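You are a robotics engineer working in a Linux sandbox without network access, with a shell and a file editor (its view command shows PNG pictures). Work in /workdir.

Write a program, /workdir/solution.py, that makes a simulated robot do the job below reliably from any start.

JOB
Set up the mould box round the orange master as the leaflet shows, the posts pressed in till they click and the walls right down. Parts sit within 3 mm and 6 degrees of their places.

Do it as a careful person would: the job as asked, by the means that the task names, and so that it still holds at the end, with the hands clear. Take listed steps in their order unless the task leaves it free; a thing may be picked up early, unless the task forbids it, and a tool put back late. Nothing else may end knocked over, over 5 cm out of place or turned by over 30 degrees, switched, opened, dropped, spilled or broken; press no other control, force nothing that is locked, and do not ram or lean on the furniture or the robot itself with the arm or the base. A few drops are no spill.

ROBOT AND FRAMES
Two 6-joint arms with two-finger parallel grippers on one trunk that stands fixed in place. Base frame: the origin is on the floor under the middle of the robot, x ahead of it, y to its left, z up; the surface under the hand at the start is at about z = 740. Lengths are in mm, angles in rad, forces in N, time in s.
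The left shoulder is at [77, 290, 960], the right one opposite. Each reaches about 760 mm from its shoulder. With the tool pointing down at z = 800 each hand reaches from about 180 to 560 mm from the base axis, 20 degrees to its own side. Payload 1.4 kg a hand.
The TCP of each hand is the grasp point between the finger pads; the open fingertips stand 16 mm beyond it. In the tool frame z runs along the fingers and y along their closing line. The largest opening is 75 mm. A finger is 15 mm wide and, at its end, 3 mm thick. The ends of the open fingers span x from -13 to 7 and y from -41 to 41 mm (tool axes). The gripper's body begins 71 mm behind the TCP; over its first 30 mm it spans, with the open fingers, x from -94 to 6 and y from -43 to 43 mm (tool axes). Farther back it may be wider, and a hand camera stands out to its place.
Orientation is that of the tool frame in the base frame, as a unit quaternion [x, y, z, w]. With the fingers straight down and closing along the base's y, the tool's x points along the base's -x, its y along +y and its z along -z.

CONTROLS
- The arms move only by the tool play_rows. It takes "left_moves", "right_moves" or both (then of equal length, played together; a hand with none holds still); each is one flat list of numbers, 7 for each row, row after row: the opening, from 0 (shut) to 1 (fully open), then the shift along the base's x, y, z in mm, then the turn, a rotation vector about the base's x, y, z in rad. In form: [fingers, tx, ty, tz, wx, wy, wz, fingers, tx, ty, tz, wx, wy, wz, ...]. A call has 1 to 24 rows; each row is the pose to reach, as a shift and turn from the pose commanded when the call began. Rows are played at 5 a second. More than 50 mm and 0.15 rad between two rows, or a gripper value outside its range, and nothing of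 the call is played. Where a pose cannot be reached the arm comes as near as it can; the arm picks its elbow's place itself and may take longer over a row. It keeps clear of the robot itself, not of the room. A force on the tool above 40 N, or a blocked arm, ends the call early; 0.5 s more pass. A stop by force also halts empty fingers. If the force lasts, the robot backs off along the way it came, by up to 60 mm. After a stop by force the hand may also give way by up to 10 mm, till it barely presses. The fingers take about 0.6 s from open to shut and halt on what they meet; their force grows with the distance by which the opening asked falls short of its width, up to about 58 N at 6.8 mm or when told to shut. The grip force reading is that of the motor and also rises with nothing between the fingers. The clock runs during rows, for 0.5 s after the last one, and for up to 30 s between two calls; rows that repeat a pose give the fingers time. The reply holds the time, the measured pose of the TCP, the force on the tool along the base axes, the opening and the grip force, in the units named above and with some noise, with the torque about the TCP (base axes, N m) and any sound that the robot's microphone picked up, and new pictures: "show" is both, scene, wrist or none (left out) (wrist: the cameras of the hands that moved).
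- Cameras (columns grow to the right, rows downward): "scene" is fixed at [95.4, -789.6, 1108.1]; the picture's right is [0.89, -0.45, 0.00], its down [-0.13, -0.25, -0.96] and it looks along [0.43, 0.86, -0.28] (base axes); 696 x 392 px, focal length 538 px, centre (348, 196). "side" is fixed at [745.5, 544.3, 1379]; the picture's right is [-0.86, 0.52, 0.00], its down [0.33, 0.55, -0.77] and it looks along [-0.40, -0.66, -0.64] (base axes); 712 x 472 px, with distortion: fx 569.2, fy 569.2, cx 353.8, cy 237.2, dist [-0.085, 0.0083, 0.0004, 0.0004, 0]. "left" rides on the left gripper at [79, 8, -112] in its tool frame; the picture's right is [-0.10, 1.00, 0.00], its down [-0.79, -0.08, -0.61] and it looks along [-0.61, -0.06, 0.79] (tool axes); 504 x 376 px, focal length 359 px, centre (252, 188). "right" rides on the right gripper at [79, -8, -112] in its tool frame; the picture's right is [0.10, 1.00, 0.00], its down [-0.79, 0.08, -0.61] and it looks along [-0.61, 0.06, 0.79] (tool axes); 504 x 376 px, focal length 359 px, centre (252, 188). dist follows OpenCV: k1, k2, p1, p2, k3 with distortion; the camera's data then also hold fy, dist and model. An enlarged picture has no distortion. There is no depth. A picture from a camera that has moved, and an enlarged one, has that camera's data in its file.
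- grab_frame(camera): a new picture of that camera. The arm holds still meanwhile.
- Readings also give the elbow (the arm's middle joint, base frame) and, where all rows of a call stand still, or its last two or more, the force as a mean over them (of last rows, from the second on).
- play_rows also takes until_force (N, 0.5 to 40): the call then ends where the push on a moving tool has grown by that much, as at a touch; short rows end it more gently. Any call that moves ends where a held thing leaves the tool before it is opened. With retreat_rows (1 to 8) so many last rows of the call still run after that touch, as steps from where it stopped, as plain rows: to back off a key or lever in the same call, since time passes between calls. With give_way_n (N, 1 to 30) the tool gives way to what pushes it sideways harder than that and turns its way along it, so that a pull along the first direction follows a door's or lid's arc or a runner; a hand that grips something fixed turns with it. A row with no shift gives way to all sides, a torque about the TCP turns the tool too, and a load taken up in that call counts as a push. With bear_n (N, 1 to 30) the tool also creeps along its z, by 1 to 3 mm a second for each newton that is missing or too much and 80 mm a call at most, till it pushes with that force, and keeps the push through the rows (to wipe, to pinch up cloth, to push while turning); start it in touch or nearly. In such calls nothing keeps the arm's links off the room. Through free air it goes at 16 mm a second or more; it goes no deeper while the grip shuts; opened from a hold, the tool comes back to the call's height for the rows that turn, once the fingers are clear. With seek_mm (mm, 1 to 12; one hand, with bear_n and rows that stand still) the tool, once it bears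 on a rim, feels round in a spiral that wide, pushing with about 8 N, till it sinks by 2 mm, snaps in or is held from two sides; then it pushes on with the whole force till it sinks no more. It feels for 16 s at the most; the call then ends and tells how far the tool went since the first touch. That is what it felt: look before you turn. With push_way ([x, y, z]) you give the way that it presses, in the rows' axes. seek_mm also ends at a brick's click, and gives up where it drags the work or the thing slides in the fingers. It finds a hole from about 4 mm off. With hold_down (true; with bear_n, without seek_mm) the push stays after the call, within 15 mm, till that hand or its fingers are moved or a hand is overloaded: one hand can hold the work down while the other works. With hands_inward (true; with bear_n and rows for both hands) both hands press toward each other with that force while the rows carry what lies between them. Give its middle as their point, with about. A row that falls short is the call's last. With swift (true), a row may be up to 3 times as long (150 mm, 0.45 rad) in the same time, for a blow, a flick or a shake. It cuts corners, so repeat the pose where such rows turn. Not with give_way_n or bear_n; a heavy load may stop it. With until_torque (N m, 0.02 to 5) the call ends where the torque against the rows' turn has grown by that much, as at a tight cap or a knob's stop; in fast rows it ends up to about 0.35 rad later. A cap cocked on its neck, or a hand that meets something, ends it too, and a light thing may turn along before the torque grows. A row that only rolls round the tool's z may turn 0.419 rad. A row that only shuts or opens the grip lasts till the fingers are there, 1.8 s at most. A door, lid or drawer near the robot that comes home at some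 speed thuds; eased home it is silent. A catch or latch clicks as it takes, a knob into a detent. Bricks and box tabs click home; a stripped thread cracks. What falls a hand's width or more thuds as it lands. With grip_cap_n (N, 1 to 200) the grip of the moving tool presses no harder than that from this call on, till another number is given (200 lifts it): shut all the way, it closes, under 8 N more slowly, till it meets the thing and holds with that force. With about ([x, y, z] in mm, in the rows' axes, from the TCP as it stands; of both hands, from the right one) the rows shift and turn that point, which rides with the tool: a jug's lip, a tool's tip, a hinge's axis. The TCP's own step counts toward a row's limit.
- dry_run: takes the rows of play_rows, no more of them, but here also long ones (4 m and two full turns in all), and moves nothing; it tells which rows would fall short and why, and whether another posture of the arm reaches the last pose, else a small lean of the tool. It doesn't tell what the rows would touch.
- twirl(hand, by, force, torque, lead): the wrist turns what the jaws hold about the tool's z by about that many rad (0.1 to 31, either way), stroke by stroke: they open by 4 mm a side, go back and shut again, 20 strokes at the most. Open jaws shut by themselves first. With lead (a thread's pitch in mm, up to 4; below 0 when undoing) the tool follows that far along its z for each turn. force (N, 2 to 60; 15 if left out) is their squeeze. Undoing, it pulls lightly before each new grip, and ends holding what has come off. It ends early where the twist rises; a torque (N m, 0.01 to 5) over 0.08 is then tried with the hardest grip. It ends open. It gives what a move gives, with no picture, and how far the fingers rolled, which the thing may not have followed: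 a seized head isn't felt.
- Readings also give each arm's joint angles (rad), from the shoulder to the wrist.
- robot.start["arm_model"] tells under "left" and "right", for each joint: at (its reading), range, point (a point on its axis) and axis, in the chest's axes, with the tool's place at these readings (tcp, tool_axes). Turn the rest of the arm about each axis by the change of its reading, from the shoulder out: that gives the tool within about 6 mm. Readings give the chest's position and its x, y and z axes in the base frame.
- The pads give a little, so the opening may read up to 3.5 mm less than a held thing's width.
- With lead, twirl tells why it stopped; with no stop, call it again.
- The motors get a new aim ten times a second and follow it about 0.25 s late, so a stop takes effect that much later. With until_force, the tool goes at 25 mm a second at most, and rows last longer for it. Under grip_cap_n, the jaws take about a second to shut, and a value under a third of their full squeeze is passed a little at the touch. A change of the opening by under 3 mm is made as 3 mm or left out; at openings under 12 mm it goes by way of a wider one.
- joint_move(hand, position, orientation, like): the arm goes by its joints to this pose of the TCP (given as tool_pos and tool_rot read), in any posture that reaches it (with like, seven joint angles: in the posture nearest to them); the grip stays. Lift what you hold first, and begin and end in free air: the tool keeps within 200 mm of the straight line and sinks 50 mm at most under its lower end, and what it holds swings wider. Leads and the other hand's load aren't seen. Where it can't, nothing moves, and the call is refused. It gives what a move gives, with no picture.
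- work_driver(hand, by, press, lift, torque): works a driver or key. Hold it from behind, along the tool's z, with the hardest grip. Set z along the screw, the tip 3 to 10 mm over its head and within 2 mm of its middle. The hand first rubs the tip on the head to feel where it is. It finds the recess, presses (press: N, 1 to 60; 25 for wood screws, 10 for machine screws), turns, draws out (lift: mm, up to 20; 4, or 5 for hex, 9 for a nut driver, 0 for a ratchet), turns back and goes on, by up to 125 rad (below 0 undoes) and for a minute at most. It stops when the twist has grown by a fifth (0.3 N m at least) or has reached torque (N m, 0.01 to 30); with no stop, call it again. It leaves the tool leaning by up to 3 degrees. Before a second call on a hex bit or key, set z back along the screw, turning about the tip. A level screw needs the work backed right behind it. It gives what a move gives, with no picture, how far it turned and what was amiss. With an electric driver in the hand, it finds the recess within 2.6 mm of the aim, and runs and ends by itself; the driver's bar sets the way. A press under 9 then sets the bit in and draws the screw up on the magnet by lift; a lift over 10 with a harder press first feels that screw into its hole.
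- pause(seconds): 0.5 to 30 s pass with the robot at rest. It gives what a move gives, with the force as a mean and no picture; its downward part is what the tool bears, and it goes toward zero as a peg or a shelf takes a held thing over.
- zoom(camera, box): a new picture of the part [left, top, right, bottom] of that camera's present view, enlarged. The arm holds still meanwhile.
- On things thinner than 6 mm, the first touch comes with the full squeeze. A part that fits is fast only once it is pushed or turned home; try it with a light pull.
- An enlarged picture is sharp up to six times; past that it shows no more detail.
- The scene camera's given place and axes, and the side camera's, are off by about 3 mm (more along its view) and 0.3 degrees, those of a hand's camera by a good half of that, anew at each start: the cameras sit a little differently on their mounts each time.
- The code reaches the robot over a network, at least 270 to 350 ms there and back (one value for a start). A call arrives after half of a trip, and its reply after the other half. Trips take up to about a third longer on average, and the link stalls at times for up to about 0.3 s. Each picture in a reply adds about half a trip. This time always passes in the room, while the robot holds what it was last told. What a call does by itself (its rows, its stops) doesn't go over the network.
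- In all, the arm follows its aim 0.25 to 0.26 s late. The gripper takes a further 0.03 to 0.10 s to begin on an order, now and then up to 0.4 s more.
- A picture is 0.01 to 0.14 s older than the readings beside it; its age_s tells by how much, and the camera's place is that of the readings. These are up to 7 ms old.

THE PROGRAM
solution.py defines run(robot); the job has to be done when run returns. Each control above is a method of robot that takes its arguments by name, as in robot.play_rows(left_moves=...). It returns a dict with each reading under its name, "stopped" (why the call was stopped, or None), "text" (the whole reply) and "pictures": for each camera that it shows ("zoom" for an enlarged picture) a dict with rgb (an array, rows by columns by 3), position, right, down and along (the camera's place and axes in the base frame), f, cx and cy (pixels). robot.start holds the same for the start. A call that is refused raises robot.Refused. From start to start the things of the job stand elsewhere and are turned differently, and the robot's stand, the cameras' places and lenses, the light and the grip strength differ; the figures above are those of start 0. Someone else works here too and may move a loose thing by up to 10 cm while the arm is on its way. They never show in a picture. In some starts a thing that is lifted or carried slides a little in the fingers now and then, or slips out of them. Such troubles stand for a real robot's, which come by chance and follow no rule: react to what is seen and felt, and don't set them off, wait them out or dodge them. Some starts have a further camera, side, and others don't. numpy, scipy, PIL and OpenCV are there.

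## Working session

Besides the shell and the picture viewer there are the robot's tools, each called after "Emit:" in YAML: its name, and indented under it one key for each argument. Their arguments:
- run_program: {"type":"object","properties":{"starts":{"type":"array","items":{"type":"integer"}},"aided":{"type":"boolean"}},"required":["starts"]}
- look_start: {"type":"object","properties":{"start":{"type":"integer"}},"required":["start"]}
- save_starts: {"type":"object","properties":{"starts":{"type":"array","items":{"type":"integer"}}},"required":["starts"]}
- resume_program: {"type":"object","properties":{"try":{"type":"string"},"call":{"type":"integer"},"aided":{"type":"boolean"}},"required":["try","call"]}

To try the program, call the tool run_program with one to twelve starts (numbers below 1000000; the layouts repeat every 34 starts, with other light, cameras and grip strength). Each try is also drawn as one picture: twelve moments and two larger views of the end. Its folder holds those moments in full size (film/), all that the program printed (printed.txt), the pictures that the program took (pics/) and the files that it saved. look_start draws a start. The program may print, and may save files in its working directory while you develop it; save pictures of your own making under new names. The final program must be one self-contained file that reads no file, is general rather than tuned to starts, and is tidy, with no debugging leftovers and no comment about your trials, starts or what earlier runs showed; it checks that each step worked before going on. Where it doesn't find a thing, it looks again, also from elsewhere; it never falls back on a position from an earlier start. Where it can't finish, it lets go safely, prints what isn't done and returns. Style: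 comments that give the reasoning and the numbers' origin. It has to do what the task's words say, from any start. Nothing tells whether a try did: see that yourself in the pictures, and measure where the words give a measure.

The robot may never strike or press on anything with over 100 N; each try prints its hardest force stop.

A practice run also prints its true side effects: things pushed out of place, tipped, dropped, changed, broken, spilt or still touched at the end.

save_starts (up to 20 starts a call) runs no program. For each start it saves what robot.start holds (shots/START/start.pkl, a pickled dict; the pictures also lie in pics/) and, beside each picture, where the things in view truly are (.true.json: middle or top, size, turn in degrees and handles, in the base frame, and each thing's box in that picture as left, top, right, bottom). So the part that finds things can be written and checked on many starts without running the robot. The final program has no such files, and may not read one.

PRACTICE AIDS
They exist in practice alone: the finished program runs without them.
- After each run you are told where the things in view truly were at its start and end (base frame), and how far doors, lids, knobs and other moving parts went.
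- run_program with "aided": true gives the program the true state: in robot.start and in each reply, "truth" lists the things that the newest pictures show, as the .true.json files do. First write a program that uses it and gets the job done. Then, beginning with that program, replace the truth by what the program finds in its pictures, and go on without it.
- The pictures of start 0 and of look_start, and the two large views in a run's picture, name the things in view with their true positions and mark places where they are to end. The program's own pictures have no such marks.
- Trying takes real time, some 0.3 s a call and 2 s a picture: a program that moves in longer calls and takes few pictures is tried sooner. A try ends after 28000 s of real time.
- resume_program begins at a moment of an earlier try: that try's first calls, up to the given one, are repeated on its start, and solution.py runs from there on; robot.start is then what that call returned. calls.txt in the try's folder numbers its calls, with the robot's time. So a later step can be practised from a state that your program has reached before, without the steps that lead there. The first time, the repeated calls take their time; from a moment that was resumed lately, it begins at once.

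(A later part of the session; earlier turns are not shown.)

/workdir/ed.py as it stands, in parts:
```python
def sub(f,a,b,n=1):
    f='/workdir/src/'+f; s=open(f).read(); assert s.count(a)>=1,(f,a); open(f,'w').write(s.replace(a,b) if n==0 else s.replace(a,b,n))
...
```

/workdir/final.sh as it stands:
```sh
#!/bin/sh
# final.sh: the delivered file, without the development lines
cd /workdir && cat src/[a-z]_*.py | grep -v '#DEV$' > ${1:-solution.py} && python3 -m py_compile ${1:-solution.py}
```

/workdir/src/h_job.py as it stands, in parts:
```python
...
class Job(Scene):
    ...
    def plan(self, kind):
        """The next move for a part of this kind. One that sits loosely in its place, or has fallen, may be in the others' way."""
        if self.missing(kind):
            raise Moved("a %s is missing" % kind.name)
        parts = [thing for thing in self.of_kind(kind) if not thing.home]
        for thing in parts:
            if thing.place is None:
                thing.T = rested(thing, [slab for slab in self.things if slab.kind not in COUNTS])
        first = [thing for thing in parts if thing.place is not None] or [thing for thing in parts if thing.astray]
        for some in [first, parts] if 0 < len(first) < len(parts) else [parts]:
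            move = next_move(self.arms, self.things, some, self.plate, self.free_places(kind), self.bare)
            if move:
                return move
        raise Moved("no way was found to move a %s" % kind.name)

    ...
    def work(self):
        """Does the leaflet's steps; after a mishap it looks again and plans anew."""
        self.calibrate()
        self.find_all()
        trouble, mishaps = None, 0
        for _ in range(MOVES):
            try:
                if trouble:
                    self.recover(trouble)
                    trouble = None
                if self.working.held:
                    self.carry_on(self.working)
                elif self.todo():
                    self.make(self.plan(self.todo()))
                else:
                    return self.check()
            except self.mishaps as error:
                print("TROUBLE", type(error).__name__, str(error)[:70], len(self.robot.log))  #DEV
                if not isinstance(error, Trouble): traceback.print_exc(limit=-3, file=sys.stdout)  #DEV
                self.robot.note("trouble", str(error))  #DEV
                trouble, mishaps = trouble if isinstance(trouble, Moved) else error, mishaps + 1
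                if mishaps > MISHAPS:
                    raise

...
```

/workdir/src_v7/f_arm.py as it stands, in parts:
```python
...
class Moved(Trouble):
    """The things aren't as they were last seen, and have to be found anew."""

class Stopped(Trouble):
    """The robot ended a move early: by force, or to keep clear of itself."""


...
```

```bash
cd /workdir; cat > t64.py <<'E'
import pickle,glob,numpy as np,collections
C=collections.Counter(); L=collections.Counter()
for run in sorted(glob.glob('runs/0[12][0-9]_*')):
    if int(run[5:8])<14: continue
    try: D=pickle.load(open(run+'/log.pkl','rb'))
    except: continue
    kind=None; drill=-99; ev=[]; nl=0
    for n in D['notes']:
        if n[1]=='move': kind=n[2]
        if n[1]=='gripped': nl+=1; L[kind]+=1
        if n[1]=='drill': drill=n[0]
        if n[1]=='trouble' and ('slipped' in n[2] or 'held t' in n[2]) and n[0]-drill>6: ev.append((kind,nl)); C[kind]+=1
    if ev: print(run[5:],ev,'of',nl)
print(C,L)
E
python3 t64.py
```

```text
014_start78 [('post', 5)] of 6
015_start76 [('post', 2), ('post', 7)] of 14
016_start82 [('funnel', 16)] of 17
016_start83 [('post', 6)] of 16
016_start88 [('post', 3), ('post', 5)] of 17
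017_start76 [('post', 6)] of 16
017_start81 [('blue wall', 13)] of 13
017_start94 [('master', 10)] of 10
019_start77 [('post', 5)] of 20
021_start129 [('master', 9)] of 33
021_start131 [('post', 6)] of 15
022_start137 [('post', 7)] of 17
023_start148 [('blue wall', 17)] of 19
023_start151 [('post', 7)] of 20
023_start153 [('white wall', 9)] of 18
024_start156 [('post', 8)] of 16
024_start162 [('post', 8)] of 19
024_start164 [('post', 6)] of 16
024_start169 [('post', 4), ('post', 5)] of 15
Counter({'post': 16, 'blue wall': 2, 'master': 2, 'funnel': 1, 'white wall': 1}) Counter({'post': 845, 'blue wall': 317, 'white wall': 305, 'master': 122, 'bridge': 120, 'funnel': 104})
```

```bash
cd /workdir; ./final.sh && grep -n -E "DEV|note\(|traceback|sys\.|pickle|open\(" solution.py; wc solution.py; sed -n 1,45p solution.py; cp -r src src_v8
```

```text
  2598  18482 140323 solution.py
"""Builds the mould box in its leaflet's order: four posts, the master, white walls, blue walls, bridge, funnel.

The arms' readings are millimetres and degrees off, while the parts fit to within a millimetre. So the pictures
of the hands' cameras decide everything:

1. The base plate is seen from many postures, which gives each arm's joint errors.
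2. The loose parts are found by their colours and by the edges of their shapes, each from two sides.
3. A planner picks the part, the arm and the hold for the next step. A part that no single hold can bring to its
   place is set down and taken anew, or passed from hand to hand.
4. Over its place, part and plate are measured in the same pictures, one of them taken from the side by the idle
   arm. The part is lined up, let in and pressed home; a post only counts once its click is heard.
5. After a mishap (a part moved, slid or dropped) the program looks again and plans anew.

Lengths are in mm and forces in N. Poses are 4 x 4 matrices, in the base frame unless said otherwise.
"""
from contextlib import suppress
from functools import lru_cache
from itertools import islice, product

import numpy as np
import cv2
from scipy.linalg import block_diag
from scipy.optimize import least_squares
from scipy.spatial import ConvexHull
from scipy.spatial.transform import Rotation

UP = np.array([0.0, 0.0, 1.0])
DEG = np.pi / 180


# ---------------------------------------------------------------- poses (4 x 4, mm)

def pose(R=None, p=(0, 0, 0)):
    T = np.eye(4)
    if R is not None:
        T[:3, :3] = R
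    T[:3, 3] = p
    return T


def inv(T):
    R = T[:3, :3].T
    return pose(R, -R @ T[:3, 3])
```

```bash
cd /workdir; cat > /tmp/e3.py <<'E'
import sys; sys.path.insert(0,'/workdir')
from ed import *
sub('f_arm.py','''class Stopped(''','''class Missing(Moved):
    """A part hasn't been found anywhere on the table."""


class Stopped(''')
sub('h_job.py','raise Moved("a %s is missing"','raise Missing("a %s is missing"')
sub('h_job.py','''                trouble, mishaps = trouble if isinstance(trouble, Moved) else error, mishaps + 1
''','''                trouble = trouble if isinstance(trouble, Moved) else error
                mishaps += 7 if isinstance(error, Missing) else 1       # three searches of the whole table are enough
''')
E
python3 /tmp/e3.py; ./final.sh; awk 'length>130' solution.py; grep -n "while " solution.py; cp solution.py /tmp/final_v8.py
```

```text
3:The arms' readings are millimetres and degrees off, while the parts fit to within a millimetre. So the pictures
1004:    while len(chosen) < most and len(scores) and scores.max() > 0:
2139:        """Measures how the part sits between the fingers; while it is hidden, the last measure stands."""
```

Emit:
run_program:
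  starts: [170,171,172,173,174,175,176,177,178,179,180,181]

```text
start 170: the program ran to its end; ended at 1221 s after 694 calls; force stops 0; side effects: none; picture: runs/025_start170/film.png
truly, at the start (base frame, mm): mould base plate middle [461.0, -51.0, 752.0], turned -92.0 degrees; fluted master model middle [327.0, -1.0, 756.0], turned 113.0 degrees; long white wall middle [392.0, -241.0, 774.0], turned -111.0 degrees; notched blue wall middle [437.0, -258.0, 774.0], turned -111.0 degrees; long white wall middle [482.0, -275.0, 774.0], turned -111.0 degrees; notched blue wall middle [527.0, -292.0, 774.0], turned -111.0 degrees; yellow bridge bar middle [613.0, -78.0, 749.0], turned -94.0 degrees; red pouring funnel middle [602.0, 69.0, 763.0], turned 129.0 degrees; slotted corner post middle [388.0, 218.0, 750.0], turned -18.0 degrees; slotted corner post middle [336.0, 132.0, 750.0], turned 48.0 degrees; slotted corner post middle [443.0, 153.0, 783.0], turned -100.0 degrees; slotted corner post middle [434.0, 101.0, 783.0], turned -100.0 degrees; wall holder middle [459.0, -266.0, 750.0], turned -111.0 degrees; small orange stud middle [441.0, -428.0, 760.0], turned -90.0 degrees; small orange stud middle [483.0, -428.0, 760.0], turned -90.0 degrees; large teal stud middle [441.0, -470.0, 760.0], turned -90.0 degrees
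truly, at the end (base frame, mm): mould base plate middle [461.0, -51.0, 752.0], turned -92.0 degrees; fluted master model middle [461.0, -51.0, 772.0], turned 155.0 degrees; long white wall middle [419.0, -49.0, 782.0], turned -92.0 degrees; notched blue wall middle [458.0, -106.0, 782.0], turned 178.0 degrees; long white wall middle [503.0, -53.0, 782.0], turned -92.0 degrees; notched blue wall middle [463.0, 4.0, 782.0], turned 178.0 degrees; yellow bridge bar middle [460.0, -50.0, 805.0], turned -92.0 degrees; red pouring funnel middle [460.0, -50.0, 822.0], turned 67.0 degrees; slotted corner post middle [417.0, -104.0, 780.0], turned 178.0 degrees; slotted corner post middle [421.0, 6.0, 780.0], turned 177.0 degrees; slotted corner post middle [501.0, -107.0, 780.0], turned -92.0 degrees; slotted corner post middle [505.0, 3.0, 780.0], turned -2.0 degrees; small orange stud middle [441.0, -428.0, 760.0], turned -90.0 degrees; large teal stud middle [441.0, -470.0, 760.0], turned -90.0 degrees; small orange stud middle [441.0, -512.0, 760.0], turned -90.0 degrees; stud holder middle [462.0, -470.0, 749.0], turned -90.0 degrees
The mould box is set up.

start 171: the program ran to its end; ended at 1431 s after 813 calls; force stops 0; side effects: none; picture: runs/025_start171/film.png
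truly, at the start (base frame, mm): mould base plate middle [397.0, -4.0, 752.0], turned 161.0 degrees; fluted master model middle [564.0, 156.0, 756.0], turned 128.0 degrees; long white wall middle [448.0, -191.0, 774.0], turned -114.0 degrees; notched blue wall middle [492.0, -210.0, 774.0], turned -114.0 degrees; long white wall middle [536.0, -230.0, 774.0], turned -114.0 degrees; notched blue wall middle [580.0, -249.0, 774.0], turned -114.0 degrees; yellow bridge bar middle [585.0, -41.0, 749.0], turned -76.0 degrees; red pouring funnel middle [677.0, 235.0, 763.0], turned 45.0 degrees; slotted corner post middle [366.0, 222.0, 750.0], turned 125.0 degrees; slotted corner post middle [360.0, 163.0, 750.0], turned 147.0 degrees; slotted corner post middle [479.0, 270.0, 750.0], turned 139.0 degrees; slotted corner post middle [478.0, 164.0, 783.0], turned -90.0 degrees; wall holder middle [514.0, -220.0, 750.0], turned -114.0 degrees; small orange stud middle [441.0, -378.0, 760.0], turned -90.0 degrees; small orange stud middle [483.0, -378.0, 760.0], turned -90.0 degrees; large teal stud middle [441.0, -420.0, 760.0], turned -90.0 degrees
truly, at the end (base frame, mm): mould base plate middle [397.0, -4.0, 752.0], turned 161.0 degrees; fluted master model middle [397.0, -4.0, 772.0], turned 111.0 degrees; long white wall middle [384.0, -44.0, 782.0], turned 161.0 degrees; notched blue wall middle [345.0, 14.0, 782.0], turned -109.0 degrees; long white wall middle [410.0, 35.0, 782.0], turned 161.0 degrees; notched blue wall middle [449.0, -22.0, 782.0], turned -109.0 degrees; yellow bridge bar middle [397.0, -3.0, 805.0], turned -19.0 degrees; red pouring funnel middle [397.0, -3.0, 822.0], turned 26.0 degrees; slotted corner post middle [436.0, -62.0, 780.0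], turned 161.0 degrees; slotted corner post middle [332.0, -26.0, 780.0], turned 161.0 degrees; slotted corner post middle [359.0, 53.0, 780.0], turned 71.0 degrees; slotted corner post middle [463.0, 18.0, 780.0], turned 71.0 degrees; small orange stud middle [441.0, -462.0, 760.0], turned -90.0 degrees; large teal stud middle [441.0, -420.0, 760.0], turned -90.0 degrees; small orange stud middle [441.0, -378.0, 760.0], turned -90.0 degrees; stud holder middle [462.0, -420.0, 749.0], turned -90.0 degrees
The mould box is set up.

start 172: the program ran to its end; ended at 1220 s after 655 calls; force stops 0; side effects: none; picture: runs/025_start172/film.png
truly, at the start (base frame, mm): mould base plate middle [454.0, 16.0, 752.0], turned -99.0 degrees; fluted master model middle [481.0, 328.0, 756.0], turned 88.0 degrees; long white wall middle [473.0, -179.0, 774.0], turned -91.0 degrees; notched blue wall middle [521.0, -180.0, 774.0], turned -91.0 degrees; long white wall middle [569.0, -181.0, 774.0], turned -91.0 degrees; notched blue wall middle [617.0, -182.0, 774.0], turned -91.0 degrees; yellow bridge bar middle [634.0, 117.0, 749.0], turned -140.0 degrees; red pouring funnel middle [627.0, 333.0, 763.0], turned 173.0 degrees; slotted corner post middle [326.0, 202.0, 750.0], turned 104.0 degrees; slotted corner post middle [381.0, 168.0, 750.0], turned 88.0 degrees; slotted corner post middle [488.0, 230.0, 783.0], turned -90.0 degrees; slotted corner post middle [488.0, 178.0, 783.0], turned -90.0 degrees; small orange stud middle [441.0, -462.0, 760.0], turned -90.0 degrees; large teal stud middle [441.0, -420.0, 760.0], turned -90.0 degrees; small orange stud middle [441.0, -378.0, 760.0], turned -90.0 degrees; stud holder middle [462.0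, -420.0, 749.0], turned -90.0 degrees
truly, at the end (base frame, mm): mould base plate middle [454.0, 16.0, 752.0], turned -99.0 degrees; fluted master model middle [453.0, 16.0, 772.0], turned -12.0 degrees; long white wall middle [412.0, 22.0, 782.0], turned -99.0 degrees; notched blue wall middle [445.0, -38.0, 782.0], turned 171.0 degrees; long white wall middle [495.0, 9.0, 782.0], turned -99.0 degrees; notched blue wall middle [462.0, 70.0, 782.0], turned 171.0 degrees; yellow bridge bar middle [453.0, 15.0, 805.0], turned 81.0 degrees; red pouring funnel middle [452.0, 16.0, 822.0], turned 73.0 degrees; slotted corner post middle [421.0, 76.0, 780.0], turned 171.0 degrees; slotted corner post middle [404.0, -32.0, 780.0], turned 171.0 degrees; slotted corner post middle [487.0, -45.0, 780.0], turned -99.0 degrees; slotted corner post middle [504.0, 63.0, 780.0], turned 81.0 degrees; large teal stud middle [441.0, -420.0, 760.0], turned -90.0 degrees; small orange stud middle [441.0, -462.0, 760.0], turned -90.0 degrees; small orange stud middle [441.0, -378.0, 760.0], turned -90.0 degrees; stud holder middle [462.0, -420.0, 749.0], turned -90.0 degrees
The mould box is set up.

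start 173: the program ran to its end; ended at 1336 s after 763 calls; force stops 0; side effects: none; picture: runs/025_start173/film.png
truly, at the start (base frame, mm): mould base plate middle [402.0, 6.0, 752.0], turned -36.0 degrees; fluted master model middle [687.0, 232.0, 756.0], turned -91.0 degrees; long white wall middle [441.0, -178.0, 774.0], turned -92.0 degrees; notched blue wall middle [489.0, -179.0, 774.0], turned -92.0 degrees; long white wall middle [537.0, -180.0, 774.0], turned -92.0 degrees; notched blue wall middle [585.0, -181.0, 774.0], turned -92.0 degrees; yellow bridge bar middle [616.0, -12.0, 749.0], turned 9.0 degrees; red pouring funnel middle [481.0, 398.0, 763.0], turned 51.0 degrees; slotted corner post middle [393.0, 212.0, 750.0], turned 130.0 degrees; slotted corner post middle [373.0, 163.0, 750.0], turned -76.0 degrees; slotted corner post middle [490.0, 249.0, 783.0], turned -76.0 degrees; slotted corner post middle [502.0, 198.0, 783.0], turned -76.0 degrees; wall holder middle [513.0, -180.0, 750.0], turned -92.0 degrees; small orange stud middle [491.0, -378.0, 760.0], turned -90.0 degrees; post holder middle [471.0, 218.0, 750.0], turned -76.0 degrees; small orange stud middle [533.0, -378.0, 760.0], turned -90.0 degrees
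truly, at the end (base frame, mm): mould base plate middle [402.0, 6.0, 752.0], turned -36.0 degrees; fluted master model middle [401.0, 6.0, 772.0], turned -81.0 degrees; long white wall middle [377.0, -28.0, 782.0], turned 144.0 degrees; notched blue wall middle [357.0, 38.0, 782.0], turned -126.0 degrees; long white wall middle [426.0, 40.0, 782.0], turned 144.0 degrees; notched blue wall middle [446.0, -26.0, 782.0], turned -126.0 degrees; yellow bridge bar middle [401.0, 7.0, 805.0], turned -36.0 degrees; red pouring funnel middle [400.0, 7.0, 822.0], turned -37.0 degrees; slotted corner post middle [382.0, 73.0, 780.0], turned 144.0 degrees; slotted corner post middle [332.0, 5.0, 780.0], turned 54.0 degrees; slotted corner post middle [421.0, -60.0, 780.0], turned 54.0 degrees; slotted corner post middle [471.0, 8.0, 780.0], turned -126.0 degrees; large teal stud middle [491.0, -420.0, 760.0], turned -90.0 degrees; small orange stud middle [491.0, -462.0, 760.0], turned -90.0 degrees; small orange stud middle [491.0, -378.0, 760.0], turned -90.0 degrees; stud holder middle [512.0, -420.0, 749.0], turned -90.0 degrees
The mould box is set up.

start 174: the program ran to its end; ended at 1319 s after 762 calls; force stops 0; side effects: none; picture: runs/025_start174/film.png
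truly, at the start (base frame, mm): mould base plate middle [468.0, 41.0, 752.0], turned -85.0 degrees; fluted master model middle [423.0, 411.0, 756.0], turned -152.0 degrees; long white wall middle [505.0, -129.0, 774.0], turned -107.0 degrees; notched blue wall middle [551.0, -144.0, 774.0], turned -107.0 degrees; long white wall middle [597.0, -158.0, 774.0], turned -107.0 degrees; notched blue wall middle [643.0, -173.0, 774.0], turned -107.0 degrees; yellow bridge bar middle [611.0, 217.0, 749.0], turned -157.0 degrees; red pouring funnel middle [614.0, 378.0, 763.0], turned 7.0 degrees; slotted corner post middle [348.0, 259.0, 750.0], turned -101.0 degrees; slotted corner post middle [325.0, 158.0, 750.0], turned 98.0 degrees; slotted corner post middle [495.0, 300.0, 783.0], turned -93.0 degrees; slotted corner post middle [492.0, 248.0, 783.0], turned -93.0 degrees; small orange stud middle [441.0, -412.0, 760.0], turned -90.0 degrees; large teal stud middle [441.0, -370.0, 760.0], turned -90.0 degrees; small orange stud middle [441.0, -328.0, 760.0], turned -90.0 degrees; large teal stud middle [483.0, -412.0, 760.0], turned -90.0 degrees
truly, at the end (base frame, mm): mould base plate middle [468.0, 41.0, 752.0], turned -85.0 degrees; fluted master model middle [468.0, 41.0, 772.0], turned 123.0 degrees; long white wall middle [426.0, 36.0, 782.0], turned -85.0 degrees; notched blue wall middle [462.0, 95.0, 782.0], turned -175.0 degrees; long white wall middle [509.0, 45.0, 782.0], turned -85.0 degrees; notched blue wall middle [472.0, -14.0, 782.0], turned -175.0 degrees; yellow bridge bar middle [467.0, 41.0, 805.0], turned 95.0 degrees; red pouring funnel middle [466.0, 42.0, 822.0], turned -79.0 degrees; slotted corner post middle [421.0, 92.0, 780.0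], turned 5.0 degrees; slotted corner post middle [431.0, -18.0, 780.0], turned -175.0 degrees; slotted corner post middle [504.0, 99.0, 780.0], turned -175.0 degrees; slotted corner post middle [515.0, -10.0, 780.0], turned -176.0 degrees; small orange stud middle [441.0, -412.0, 760.0], turned -90.0 degrees; large teal stud middle [441.0, -370.0, 760.0], turned -90.0 degrees; small orange stud middle [441.0, -328.0, 760.0], turned -90.0 degrees; large teal stud middle [483.0, -412.0, 760.0], turned -90.0 degrees
The mould box is set up.

start 175: the program ran to its end; ended at 1175 s after 662 calls; force stops 0; side effects: none; picture: runs/025_start175/film.png
truly, at the start (base frame, mm): mould base plate middle [340.0, -98.0, 752.0], turned 26.0 degrees; fluted master model middle [305.0, 178.0, 756.0], turned 118.0 degrees; long white wall middle [313.0, -284.0, 774.0], turned -87.0 degrees; notched blue wall middle [361.0, -282.0, 774.0], turned -87.0 degrees; long white wall middle [409.0, -279.0, 774.0], turned -87.0 degrees; notched blue wall middle [457.0, -277.0, 774.0], turned -87.0 degrees; yellow bridge bar middle [584.0, -42.0, 749.0], turned 160.0 degrees; red pouring funnel middle [519.0, -144.0, 763.0], turned 49.0 degrees; slotted corner post middle [426.0, 102.0, 783.0], turned -87.0 degrees; slotted corner post middle [429.0, 50.0, 783.0], turned -87.0 degrees; slotted corner post middle [452.0, 180.0, 750.0], turned -75.0 degrees; slotted corner post middle [481.0, 54.0, 783.0], turned -87.0 degrees; wall holder middle [385.0, -280.0, 750.0], turned -87.0 degrees; teal t-shirt middle [371.0, 639.0, 766.0], its own corners (two of the hem, then the upper outer ends) [[389.0, 631.0, 741.0], [355.0, 690.0, 741.0], [333.0, 726.0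, 745.0], [437.0, 566.0, 741.0]], the middle of its top edge [371.0, 754.0, 741.0], 24% lying open; small orange stud middle [441.0, -478.0, 760.0], turned -90.0 degrees; small orange stud middle [483.0, -478.0, 760.0], turned -90.0 degrees
truly, at the end (base frame, mm): mould base plate middle [340.0, -98.0, 752.0], turned 26.0 degrees; fluted master model middle [340.0, -97.0, 772.0], turned 84.0 degrees; long white wall middle [321.0, -60.0, 782.0], turned -154.0 degrees; notched blue wall middle [389.0, -74.0, 782.0], turned -64.0 degrees; long white wall middle [358.0, -136.0, 782.0], turned -154.0 degrees; notched blue wall middle [291.0, -122.0, 782.0], turned -64.0 degrees; yellow bridge bar middle [339.0, -99.0, 805.0], turned -154.0 degrees; red pouring funnel middle [339.0, -99.0, 822.0], turned 14.0 degrees; slotted corner post middle [371.0, -36.0, 780.0], turned 116.0 degrees; slotted corner post middle [272.0, -84.0, 780.0], turned -64.0 degrees; slotted corner post middle [309.0, -160.0, 780.0], turned 116.0 degrees; slotted corner post middle [408.0, -111.0, 780.0], turned 27.0 degrees; small orange stud middle [441.0, -478.0, 760.0], turned -90.0 degrees; large teal stud middle [441.0, -520.0, 760.0], turned -90.0 degrees; wall holder middle [381.0, -280.0, 750.0], turned -87.0 degrees; small orange stud middle [441.0, -562.0, 760.0], turned -90.0 degrees
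The mould box is set up.

start 176: the program ran to its end; ended at 1184 s after 683 calls; force stops 0; side effects: none; picture: runs/025_start176/film.png
truly, at the start (base frame, mm): mould base plate middle [481.0, 24.0, 752.0], turned 3.0 degrees; fluted master model middle [561.0, 161.0, 756.0], turned 68.0 degrees; long white wall middle [331.0, -194.0, 774.0], turned -65.0 degrees; notched blue wall middle [374.0, -173.0, 774.0], turned -65.0 degrees; long white wall middle [417.0, -152.0, 774.0], turned -65.0 degrees; notched blue wall middle [461.0, -132.0, 774.0], turned -65.0 degrees; yellow bridge bar middle [588.0, -159.0, 749.0], turned 83.0 degrees; red pouring funnel middle [361.0, 325.0, 763.0], turned -13.0 degrees; slotted corner post middle [424.0, 205.0, 783.0], turned -92.0 degrees; slotted corner post middle [334.0, 186.0, 750.0], turned -134.0 degrees; slotted corner post middle [476.0, 203.0, 783.0], turned -92.0 degrees; slotted corner post middle [474.0, 151.0, 783.0], turned -92.0 degrees; wall holder middle [396.0, -163.0, 750.0], turned -65.0 degrees; small orange stud middle [441.0, -378.0, 760.0], turned -90.0 degrees; small orange stud middle [483.0, -378.0, 760.0], turned -90.0 degrees; large teal stud middle [441.0, -420.0, 760.0], turned -90.0 degrees
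truly, at the end (base frame, mm): mould base plate middle [481.0, 24.0, 752.0], turned 3.0 degrees; fluted master model middle [481.0, 24.0, 772.0], turned 86.0 degrees; long white wall middle [479.0, 66.0, 782.0], turned 3.0 degrees; notched blue wall middle [536.0, 27.0, 782.0], turned -87.0 degrees; long white wall middle [484.0, -18.0, 782.0], turned 3.0 degrees; notched blue wall middle [426.0, 21.0, 782.0], turned 93.0 degrees; yellow bridge bar middle [480.0, 25.0, 805.0], turned 3.0 degrees; red pouring funnel middle [481.0, 25.0, 822.0], turned -54.0 degrees; slotted corner post middle [539.0, -15.0, 780.0], turned -86.0 degrees; slotted corner post middle [424.0, 63.0, 780.0], turned -176.0 degrees; slotted corner post middle [429.0, -21.0, 780.0], turned -87.0 degrees; slotted corner post middle [534.0, 69.0, 780.0], turned -87.0 degrees; large teal stud middle [441.0, -420.0, 760.0], turned -90.0 degrees; small orange stud middle [441.0, -462.0, 760.0], turned -90.0 degrees; small orange stud middle [441.0, -378.0, 760.0], turned -90.0 degrees; stud holder middle [462.0, -420.0, 749.0], turned -90.0 degrees
The mould box is set up.

start 177: the program ran to its end; ended at 1717 s after 1063 calls; force stops 0; side effects: none; picture: runs/025_start177/film.png
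truly, at the start (base frame, mm): mould base plate middle [361.0, 34.0, 752.0], turned 180.0 degrees; fluted master model middle [368.0, 417.0, 756.0], turned -22.0 degrees; long white wall middle [387.0, -158.0, 774.0], turned -95.0 degrees; notched blue wall middle [435.0, -162.0, 774.0], turned -95.0 degrees; long white wall middle [483.0, -166.0, 774.0], turned -95.0 degrees; notched blue wall middle [531.0, -170.0, 774.0], turned -95.0 degrees; yellow bridge bar middle [543.0, 119.0, 749.0], turned -27.0 degrees; red pouring funnel middle [507.0, 22.0, 763.0], turned -55.0 degrees; slotted corner post middle [400.0, 280.0, 750.0], turned 61.0 degrees; slotted corner post middle [327.0, 197.0, 750.0], turned -150.0 degrees; slotted corner post middle [465.0, 304.0, 750.0], turned -174.0 degrees; slotted corner post middle [490.0, 207.0, 783.0], turned -94.0 degrees; small orange stud middle [441.0, -412.0, 760.0], turned -90.0 degrees; post holder middle [466.0, 235.0, 750.0], turned -94.0 degrees; large teal stud middle [441.0, -370.0, 760.0], turned -90.0 degrees; small orange stud middle [441.0, -328.0, 760.0], turned -90.0 degrees
truly, at the end (base frame, mm): mould base plate middle [361.0, 34.0, 752.0], turned 180.0 degrees; fluted master model middle [361.0, 34.0, 772.0], turned -22.0 degrees; long white wall middle [362.0, -8.0, 782.0], turned 180.0 degrees; notched blue wall middle [306.0, 34.0, 782.0], turned -90.0 degrees; long white wall middle [361.0, 76.0, 782.0], turned 180.0 degrees; notched blue wall middle [416.0, 34.0, 782.0], turned -90.0 degrees; yellow bridge bar middle [360.0, 35.0, 805.0], turned 0.0 degrees; red pouring funnel middle [360.0, 35.0, 822.0], turned -24.0 degrees; slotted corner post middle [416.0, 76.0, 780.0], turned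 90.0 degrees; slotted corner post middle [306.0, 76.0, 780.0], turned 90.0 degrees; slotted corner post middle [306.0, -8.0, 780.0], turned -90.0 degrees; slotted corner post middle [416.0, -8.0, 780.0], turned -90.0 degrees; small orange stud middle [441.0, -412.0, 760.0], turned -90.0 degrees; large teal stud middle [441.0, -370.0, 760.0], turned -90.0 degrees; small orange stud middle [441.0, -328.0, 760.0], turned -90.0 degrees; large teal stud middle [483.0, -412.0, 760.0], turned -90.0 degrees
The mould box is set up.

start 178: the program ran to its end; ended at 1314 s after 717 calls; force stops 0; side effects: none; picture: runs/025_start178/film.png
truly, at the start (base frame, mm): mould base plate middle [391.0, 7.0, 752.0], turned -36.0 degrees; fluted master model middle [573.0, 332.0, 756.0], turned 160.0 degrees; long white wall middle [458.0, -200.0, 774.0], turned -83.0 degrees; notched blue wall middle [506.0, -194.0, 774.0], turned -83.0 degrees; long white wall middle [553.0, -189.0, 774.0], turned -83.0 degrees; notched blue wall middle [601.0, -183.0, 774.0], turned -83.0 degrees; yellow bridge bar middle [581.0, 20.0, 749.0], turned -42.0 degrees; red pouring funnel middle [661.0, 162.0, 772.0], turned -70.0 degrees; slotted corner post middle [369.0, 295.0, 750.0], turned 54.0 degrees; slotted corner post middle [365.0, 185.0, 750.0], turned -45.0 degrees; slotted corner post middle [452.0, 264.0, 750.0], turned 0.0 degrees; slotted corner post middle [478.0, 164.0, 783.0], turned -90.0 degrees; small orange stud middle [441.0, -462.0, 760.0], turned -90.0 degrees; large teal stud middle [441.0, -420.0, 760.0], turned -90.0 degrees; post holder middle [452.0, 190.0, 750.0], turned -90.0 degrees; small orange stud middle [441.0, -378.0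, 760.0], turned -90.0 degrees
truly, at the end (base frame, mm): mould base plate middle [391.0, 7.0, 752.0], turned -36.0 degrees; fluted master model middle [390.0, 7.0, 772.0], turned 124.0 degrees; long white wall middle [367.0, -28.0, 782.0], turned 144.0 degrees; notched blue wall middle [436.0, -25.0, 782.0], turned -126.0 degrees; long white wall middle [415.0, 41.0, 782.0], turned 144.0 degrees; notched blue wall middle [346.0, 39.0, 782.0], turned -126.0 degrees; yellow bridge bar middle [390.0, 7.0, 805.0], turned -36.0 degrees; red pouring funnel middle [391.0, 7.0, 822.0], turned -90.0 degrees; slotted corner post middle [411.0, -59.0, 780.0], turned 55.0 degrees; slotted corner post middle [322.0, 5.0, 780.0], turned 55.0 degrees; slotted corner post middle [371.0, 73.0, 780.0], turned 54.0 degrees; slotted corner post middle [460.0, 9.0, 780.0], turned -126.0 degrees; small orange stud middle [441.0, -462.0, 760.0], turned -90.0 degrees; large teal stud middle [441.0, -420.0, 760.0], turned -90.0 degrees; small orange stud middle [441.0, -378.0, 760.0], turned -90.0 degrees; stud holder middle [462.0, -420.0, 749.0], turned -90.0 degrees
The mould box is set up.

start 179: the program ran to its end; ended at 1250 s after 719 calls; force stops 0; side effects: none; picture: runs/025_start179/film.png
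truly, at the start (base frame, mm): mould base plate middle [431.0, 63.0, 752.0], turned -89.0 degrees; fluted master model middle [556.0, 11.0, 756.0], turned 83.0 degrees; long white wall middle [391.0, -163.0, 774.0], turned -66.0 degrees; notched blue wall middle [435.0, -144.0, 774.0], turned -66.0 degrees; long white wall middle [479.0, -125.0, 774.0], turned -66.0 degrees; notched blue wall middle [523.0, -106.0, 774.0], turned -66.0 degrees; yellow bridge bar middle [587.0, 129.0, 749.0], turned 72.0 degrees; red pouring funnel middle [471.0, 358.0, 763.0], turned -68.0 degrees; slotted corner post middle [346.0, 309.0, 750.0], turned -114.0 degrees; slotted corner post middle [335.0, 196.0, 750.0], turned -45.0 degrees; slotted corner post middle [473.0, 262.0, 783.0], turned -94.0 degrees; slotted corner post middle [469.0, 211.0, 783.0], turned -94.0 degrees; post holder middle [445.0, 238.0, 750.0], turned -94.0 degrees; small orange stud middle [441.0, -412.0, 760.0], turned -90.0 degrees; large teal stud middle [441.0, -370.0, 760.0], turned -90.0 degrees; small orange stud middle [441.0, -328.0, 760.0], turned -90.0 degrees
truly, at the end (base frame, mm): mould base plate middle [431.0, 63.0, 752.0], turned -89.0 degrees; fluted master model middle [431.0, 63.0, 772.0], turned 25.0 degrees; long white wall middle [473.0, 64.0, 782.0], turned -89.0 degrees; notched blue wall middle [430.0, 118.0, 782.0], turned 1.0 degrees; long white wall middle [389.0, 61.0, 782.0], turned -89.0 degrees; notched blue wall middle [432.0, 8.0, 782.0], turned 1.0 degrees; yellow bridge bar middle [430.0, 63.0, 805.0], turned 91.0 degrees; red pouring funnel middle [430.0, 64.0, 822.0], turned -112.0 degrees; slotted corner post middle [472.0, 119.0, 780.0], turned 91.0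 degrees; slotted corner post middle [388.0, 117.0, 780.0], turned 91.0 degrees; slotted corner post middle [475.0, 9.0, 780.0], turned -179.0 degrees; slotted corner post middle [391.0, 7.0, 780.0], turned 1.0 degrees; small orange stud middle [441.0, -412.0, 760.0], turned -90.0 degrees; large teal stud middle [441.0, -370.0, 760.0], turned -90.0 degrees; small orange stud middle [441.0, -328.0, 760.0], turned -90.0 degrees; large teal stud middle [483.0, -412.0, 760.0], turned -90.0 degrees
The mould box is set up.

start 180: the program ran to its end; ended at 1295 s after 716 calls; force stops 0; side effects: none; picture: runs/025_start180/film.png
truly, at the start (base frame, mm): mould base plate middle [338.0, -34.0, 752.0], turned 35.0 degrees; fluted master model middle [566.0, 27.0, 756.0], turned 134.0 degrees; long white wall middle [483.0, -278.0, 774.0], turned -73.0 degrees; notched blue wall middle [529.0, -264.0, 774.0], turned -73.0 degrees; long white wall middle [575.0, -249.0, 774.0], turned -73.0 degrees; notched blue wall middle [621.0, -235.0, 774.0], turned -73.0 degrees; yellow bridge bar middle [543.0, -131.0, 749.0], turned -2.0 degrees; red pouring funnel middle [538.0, 325.0, 763.0], turned 49.0 degrees; slotted corner post middle [431.0, 230.0, 750.0], turned -23.0 degrees; slotted corner post middle [357.0, 126.0, 750.0], turned -160.0 degrees; slotted corner post middle [482.0, 182.0, 783.0], turned -93.0 degrees; slotted corner post middle [480.0, 131.0, 783.0], turned -93.0 degrees; small orange stud middle [441.0, -428.0, 760.0], turned -90.0 degrees; wall holder middle [552.0, -256.0, 750.0], turned -73.0 degrees; small orange stud middle [483.0, -428.0, 760.0], turned -90.0 degrees; large teal stud middle [441.0, -470.0, 760.0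], turned -90.0 degrees
truly, at the end (base frame, mm): mould base plate middle [338.0, -34.0, 752.0], turned 35.0 degrees; fluted master model middle [338.0, -33.0, 772.0], turned -161.0 degrees; long white wall middle [314.0, 0.0, 782.0], turned 35.0 degrees; notched blue wall middle [293.0, -65.0, 782.0], turned 125.0 degrees; long white wall middle [362.0, -68.0, 782.0], turned -145.0 degrees; notched blue wall middle [383.0, -2.0, 782.0], turned 125.0 degrees; yellow bridge bar middle [337.0, -33.0, 805.0], turned 35.0 degrees; red pouring funnel middle [336.0, -33.0, 822.0], turned -67.0 degrees; slotted corner post middle [407.0, -36.0, 780.0], turned -145.0 degrees; slotted corner post middle [318.0, -100.0, 780.0], turned -55.0 degrees; slotted corner post middle [269.0, -31.0, 780.0], turned -145.0 degrees; slotted corner post middle [359.0, 32.0, 780.0], turned -55.0 degrees; small orange stud middle [441.0, -428.0, 760.0], turned -90.0 degrees; large teal stud middle [441.0, -470.0, 760.0], turned -90.0 degrees; small orange stud middle [441.0, -512.0, 760.0], turned -90.0 degrees; stud holder middle [462.0, -470.0, 749.0], turned -90.0 degrees
The mould box is set up.

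start 181: the program ran to its end; ended at 1408 s after 723 calls; force stops 0; side effects: none; picture: runs/025_start181/film.png
truly, at the start (base frame, mm): mould base plate middle [426.0, 35.0, 752.0], turned -1.0 degrees; fluted master model middle [680.0, 208.0, 756.0], turned -115.0 degrees; long white wall middle [448.0, -126.0, 774.0], turned -87.0 degrees; notched blue wall middle [496.0, -124.0, 774.0], turned -87.0 degrees; long white wall middle [544.0, -121.0, 774.0], turned -87.0 degrees; notched blue wall middle [592.0, -118.0, 774.0], turned -87.0 degrees; yellow bridge bar middle [616.0, 88.0, 749.0], turned 83.0 degrees; red pouring funnel middle [662.0, 391.0, 763.0], turned -11.0 degrees; slotted corner post middle [397.0, 249.0, 750.0], turned -35.0 degrees; slotted corner post middle [429.0, 158.0, 750.0], turned -19.0 degrees; slotted corner post middle [521.0, 315.0, 750.0], turned -11.0 degrees; slotted corner post middle [538.0, 204.0, 783.0], turned -84.0 degrees; post holder middle [509.0, 227.0, 750.0], turned -84.0 degrees; small orange stud middle [491.0, -412.0, 760.0], turned -90.0 degrees; large teal stud middle [491.0, -370.0, 760.0], turned -90.0 degrees; small orange stud middle [491.0, -328.0, 760.0], turned -90.0 degrees
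truly, at the end (base frame, mm): mould base plate middle [426.0, 35.0, 752.0], turned -1.0 degrees; fluted master model middle [425.0, 36.0, 772.0], turned -145.0 degrees; long white wall middle [425.0, -7.0, 782.0], turned 180.0 degrees; notched blue wall middle [371.0, 36.0, 782.0], turned -91.0 degrees; long white wall middle [426.0, 77.0, 782.0], turned 179.0 degrees; notched blue wall middle [481.0, 35.0, 782.0], turned -91.0 degrees; yellow bridge bar middle [425.0, 36.0, 805.0], turned 179.0 degrees; red pouring funnel middle [425.0, 36.0, 822.0], turned -28.0 degrees; slotted corner post middle [371.0, 78.0, 780.0], turned 89.0 degrees; slotted corner post middle [370.0, -6.0, 780.0], turned -90.0 degrees; slotted corner post middle [481.0, 77.0, 780.0], turned 89.0 degrees; slotted corner post middle [480.0, -7.0, 780.0], turned -90.0 degrees; small orange stud middle [491.0, -412.0, 760.0], turned -90.0 degrees; large teal stud middle [491.0, -370.0, 760.0], turned -90.0 degrees; small orange stud middle [491.0, -328.0, 760.0], turned -90.0 degrees; stud holder middle [512.0, -370.0, 749.0], turned -90.0 degrees
The mould box is set up.
```

```bash
cd /workdir && cmp solution.py /tmp/final_v8.py && echo same && wc solution.py && ls runs | tail -14 && ls runs/025_start177 && cat runs/025_start177/printed.txt
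```

```text
same
  2603  18506 140504 solution.py
024_start168
024_start169
025_start170
025_start171
025_start172
025_start173
025_start174
025_start175
025_start176
025_start177
025_start178
025_start179
025_start180
025_start181
calls.txt
film
film.png
pics
printed.txt
solution.py
The mould box is set up.
```

View /workdir/runs/025_start177/film.png

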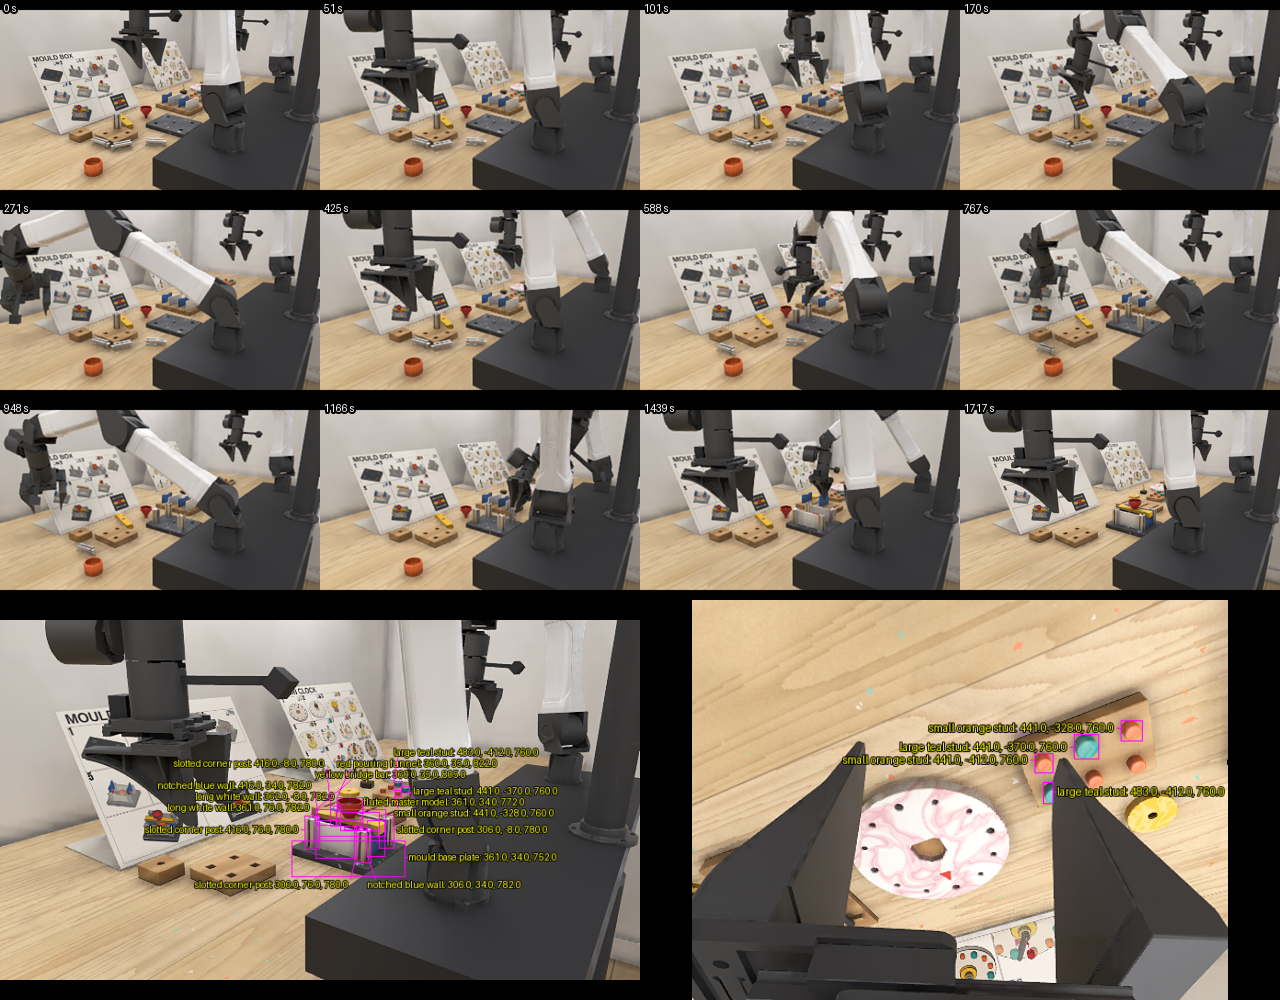

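```bash
cd /workdir && for s in 170 171 172 173 174 175 176 177 178 179 180 181; do echo -n "$s: "; wc -l < runs/025_start$s/calls.txt | tr '\n' ' '; tail -1 runs/025_start$s/calls.txt | cut -c1-150; done; head -20 runs/025_start177/calls.txt | cut -c1-220; ls runs/025_start177/film; ls runs/025_start177/pics | wc -l
```

```text
170: 694 694 1221.0 s play_rows
171: 813 813 1431.3 s play_rows
172: 655 655 1219.5 s play_rows
173: 763 763 1336.0 s play_rows
174: 762 762 1318.7 s play_rows
175: 661 661 1174.5 s play_rows
176: 683 683 1183.7 s play_rows
177: 1063 1063 1716.8 s play_rows
178: 717 717 1313.3 s play_rows
179: 719 719 1250.0 s play_rows
180: 716 716 1294.6 s play_rows
181: 723 723 1408.0 s play_rows
1 1.8 s play_rows
2 2.8 s joint_move
3 5.2 s play_rows
4 7.1 s play_rows
5 8.2 s joint_move
6 11.0 s play_rows
7 11.3 s grab_frame
8 14.2 s play_rows
9 14.5 s grab_frame
10 17.8 s play_rows
11 18.1 s grab_frame
12 22.3 s play_rows
13 22.6 s grab_frame
14 27.2 s play_rows
15 27.5 s grab_frame
16 32.6 s play_rows
17 32.9 s grab_frame
18 39.5 s play_rows
19 41.2 s play_rows
20 41.5 s grab_frame
00_0s.png
01_51s.png
02_101s.png
03_170s.png
04_271s.png
05_425s.png
06_588s.png
07_767s.png
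08_948s.png
09_1166s.png
10_1439s.png
11_1717s.png
1258
```

```bash
cd /workdir && cat rp.py | head -60; ls runs/025_start177/pics | head -12; awk '{print $4}' runs/025_start177/calls.txt | sort | uniq -c; awk '{print $4}' runs/025_start176/calls.txt | sort | uniq -c; cat build.sh final.sh
```

```text
# replay helper: Scene of a logged run, with its pictures by call number
import sys,pickle,re,ast
from dev import *
class Replay:
    def __init__(s,run):
        s.run=run; s.D=pickle.load(open(run+'/log.pkl','rb')); s.log=s.D['log']; s.notes=s.D['notes']
        hf=run+'/hashes.pkl'
        if not os.path.exists(hf):
            pickle.dump({hashlib.md5(np.ascontiguousarray(np.array(Image.open(f).convert('RGB'))).tobytes()).hexdigest():f for f in glob.glob(run+'/pics/*.png')},open(hf,'wb'))
        s.H=pickle.load(open(hf,'rb'))
        s.Refused=Exception; s.start=s.full(0)
        s.job=Job(s)
        for arm in s.job.arms: arm.find_mount(arm.view(s.start['pictures'][arm.side]))
        line=[l for l in open(run+'/printed.txt') if l.startswith('cal')][-1]
        for arm,o in zip(s.job.arms,re.findall(r'array\((\[[^\]]*\])\)',line)): arm.true.set_offsets(np.array(ast.literal_eval(o))*DEG)
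    def note(s,*a): pass
    def full(s,i):
        r=dict(s.log[i][2]); r['pictures']={c:dict(p,rgb=np.array(Image.open(s.H[p['rgb']]).convert('RGB'))) for c,p in r['pictures'].items() if p['rgb'] in s.H}
        return r
    def at(s,i):
        for j in range(i,-1,-1):
            if 'left_joint angles' in s.log[j][2]:
                for arm in s.job.arms: arm.read(s.log[j][2])
                return
    def view(s,i):
        s.at(i); r=s.full(i); side=s.log[i][1]['camera']; arm=s.job.arms[side=='right']
        return arm.view(next(iter(r['pictures'].values())))
    def things(s,i):
        n=[n for n in s.notes if n[1]=='things' and n[0]<=i][-1]
        K={k.name:k for k in (PLATE,POST,MASTER,WHITE,BLUE,BRIDGE,FUNNEL,POST_HOLDER,WALL_HOLDER,FUNNEL_HOLDER)}
        return [Thing(K[a],T) for a,T in n[2]]
    def pics(s,lo,hi): return [i for i in range(lo,hi+1) if s.log[i][0] in('grab_frame','zoom')]
000_left.json
000_left.png
000_right.json
000_right.png
000_scene.json
000_scene.png
000_side.json
000_side.png
009_left.json
009_left.png
011_left.json
011_left.png
    202 grab_frame
     30 joint_move
    408 play_rows
    423 zoom
    136 grab_frame
     25 joint_move
    319 play_rows
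    203 zoom
#!/bin/sh
# build.sh [extra files...]: development build with the logging wrapper
cd /workdir && cat src/[a-z]_*.py "$@" src/dev_log.py > solution.py && python3 -m py_compile solution.py
#!/bin/sh
# final.sh: the delivered file, without the development lines
cd /workdir && cat src/[a-z]_*.py | grep -v '#DEV$' > ${1:-solution.py} && python3 -m py_compile ${1:-solution.py}
```

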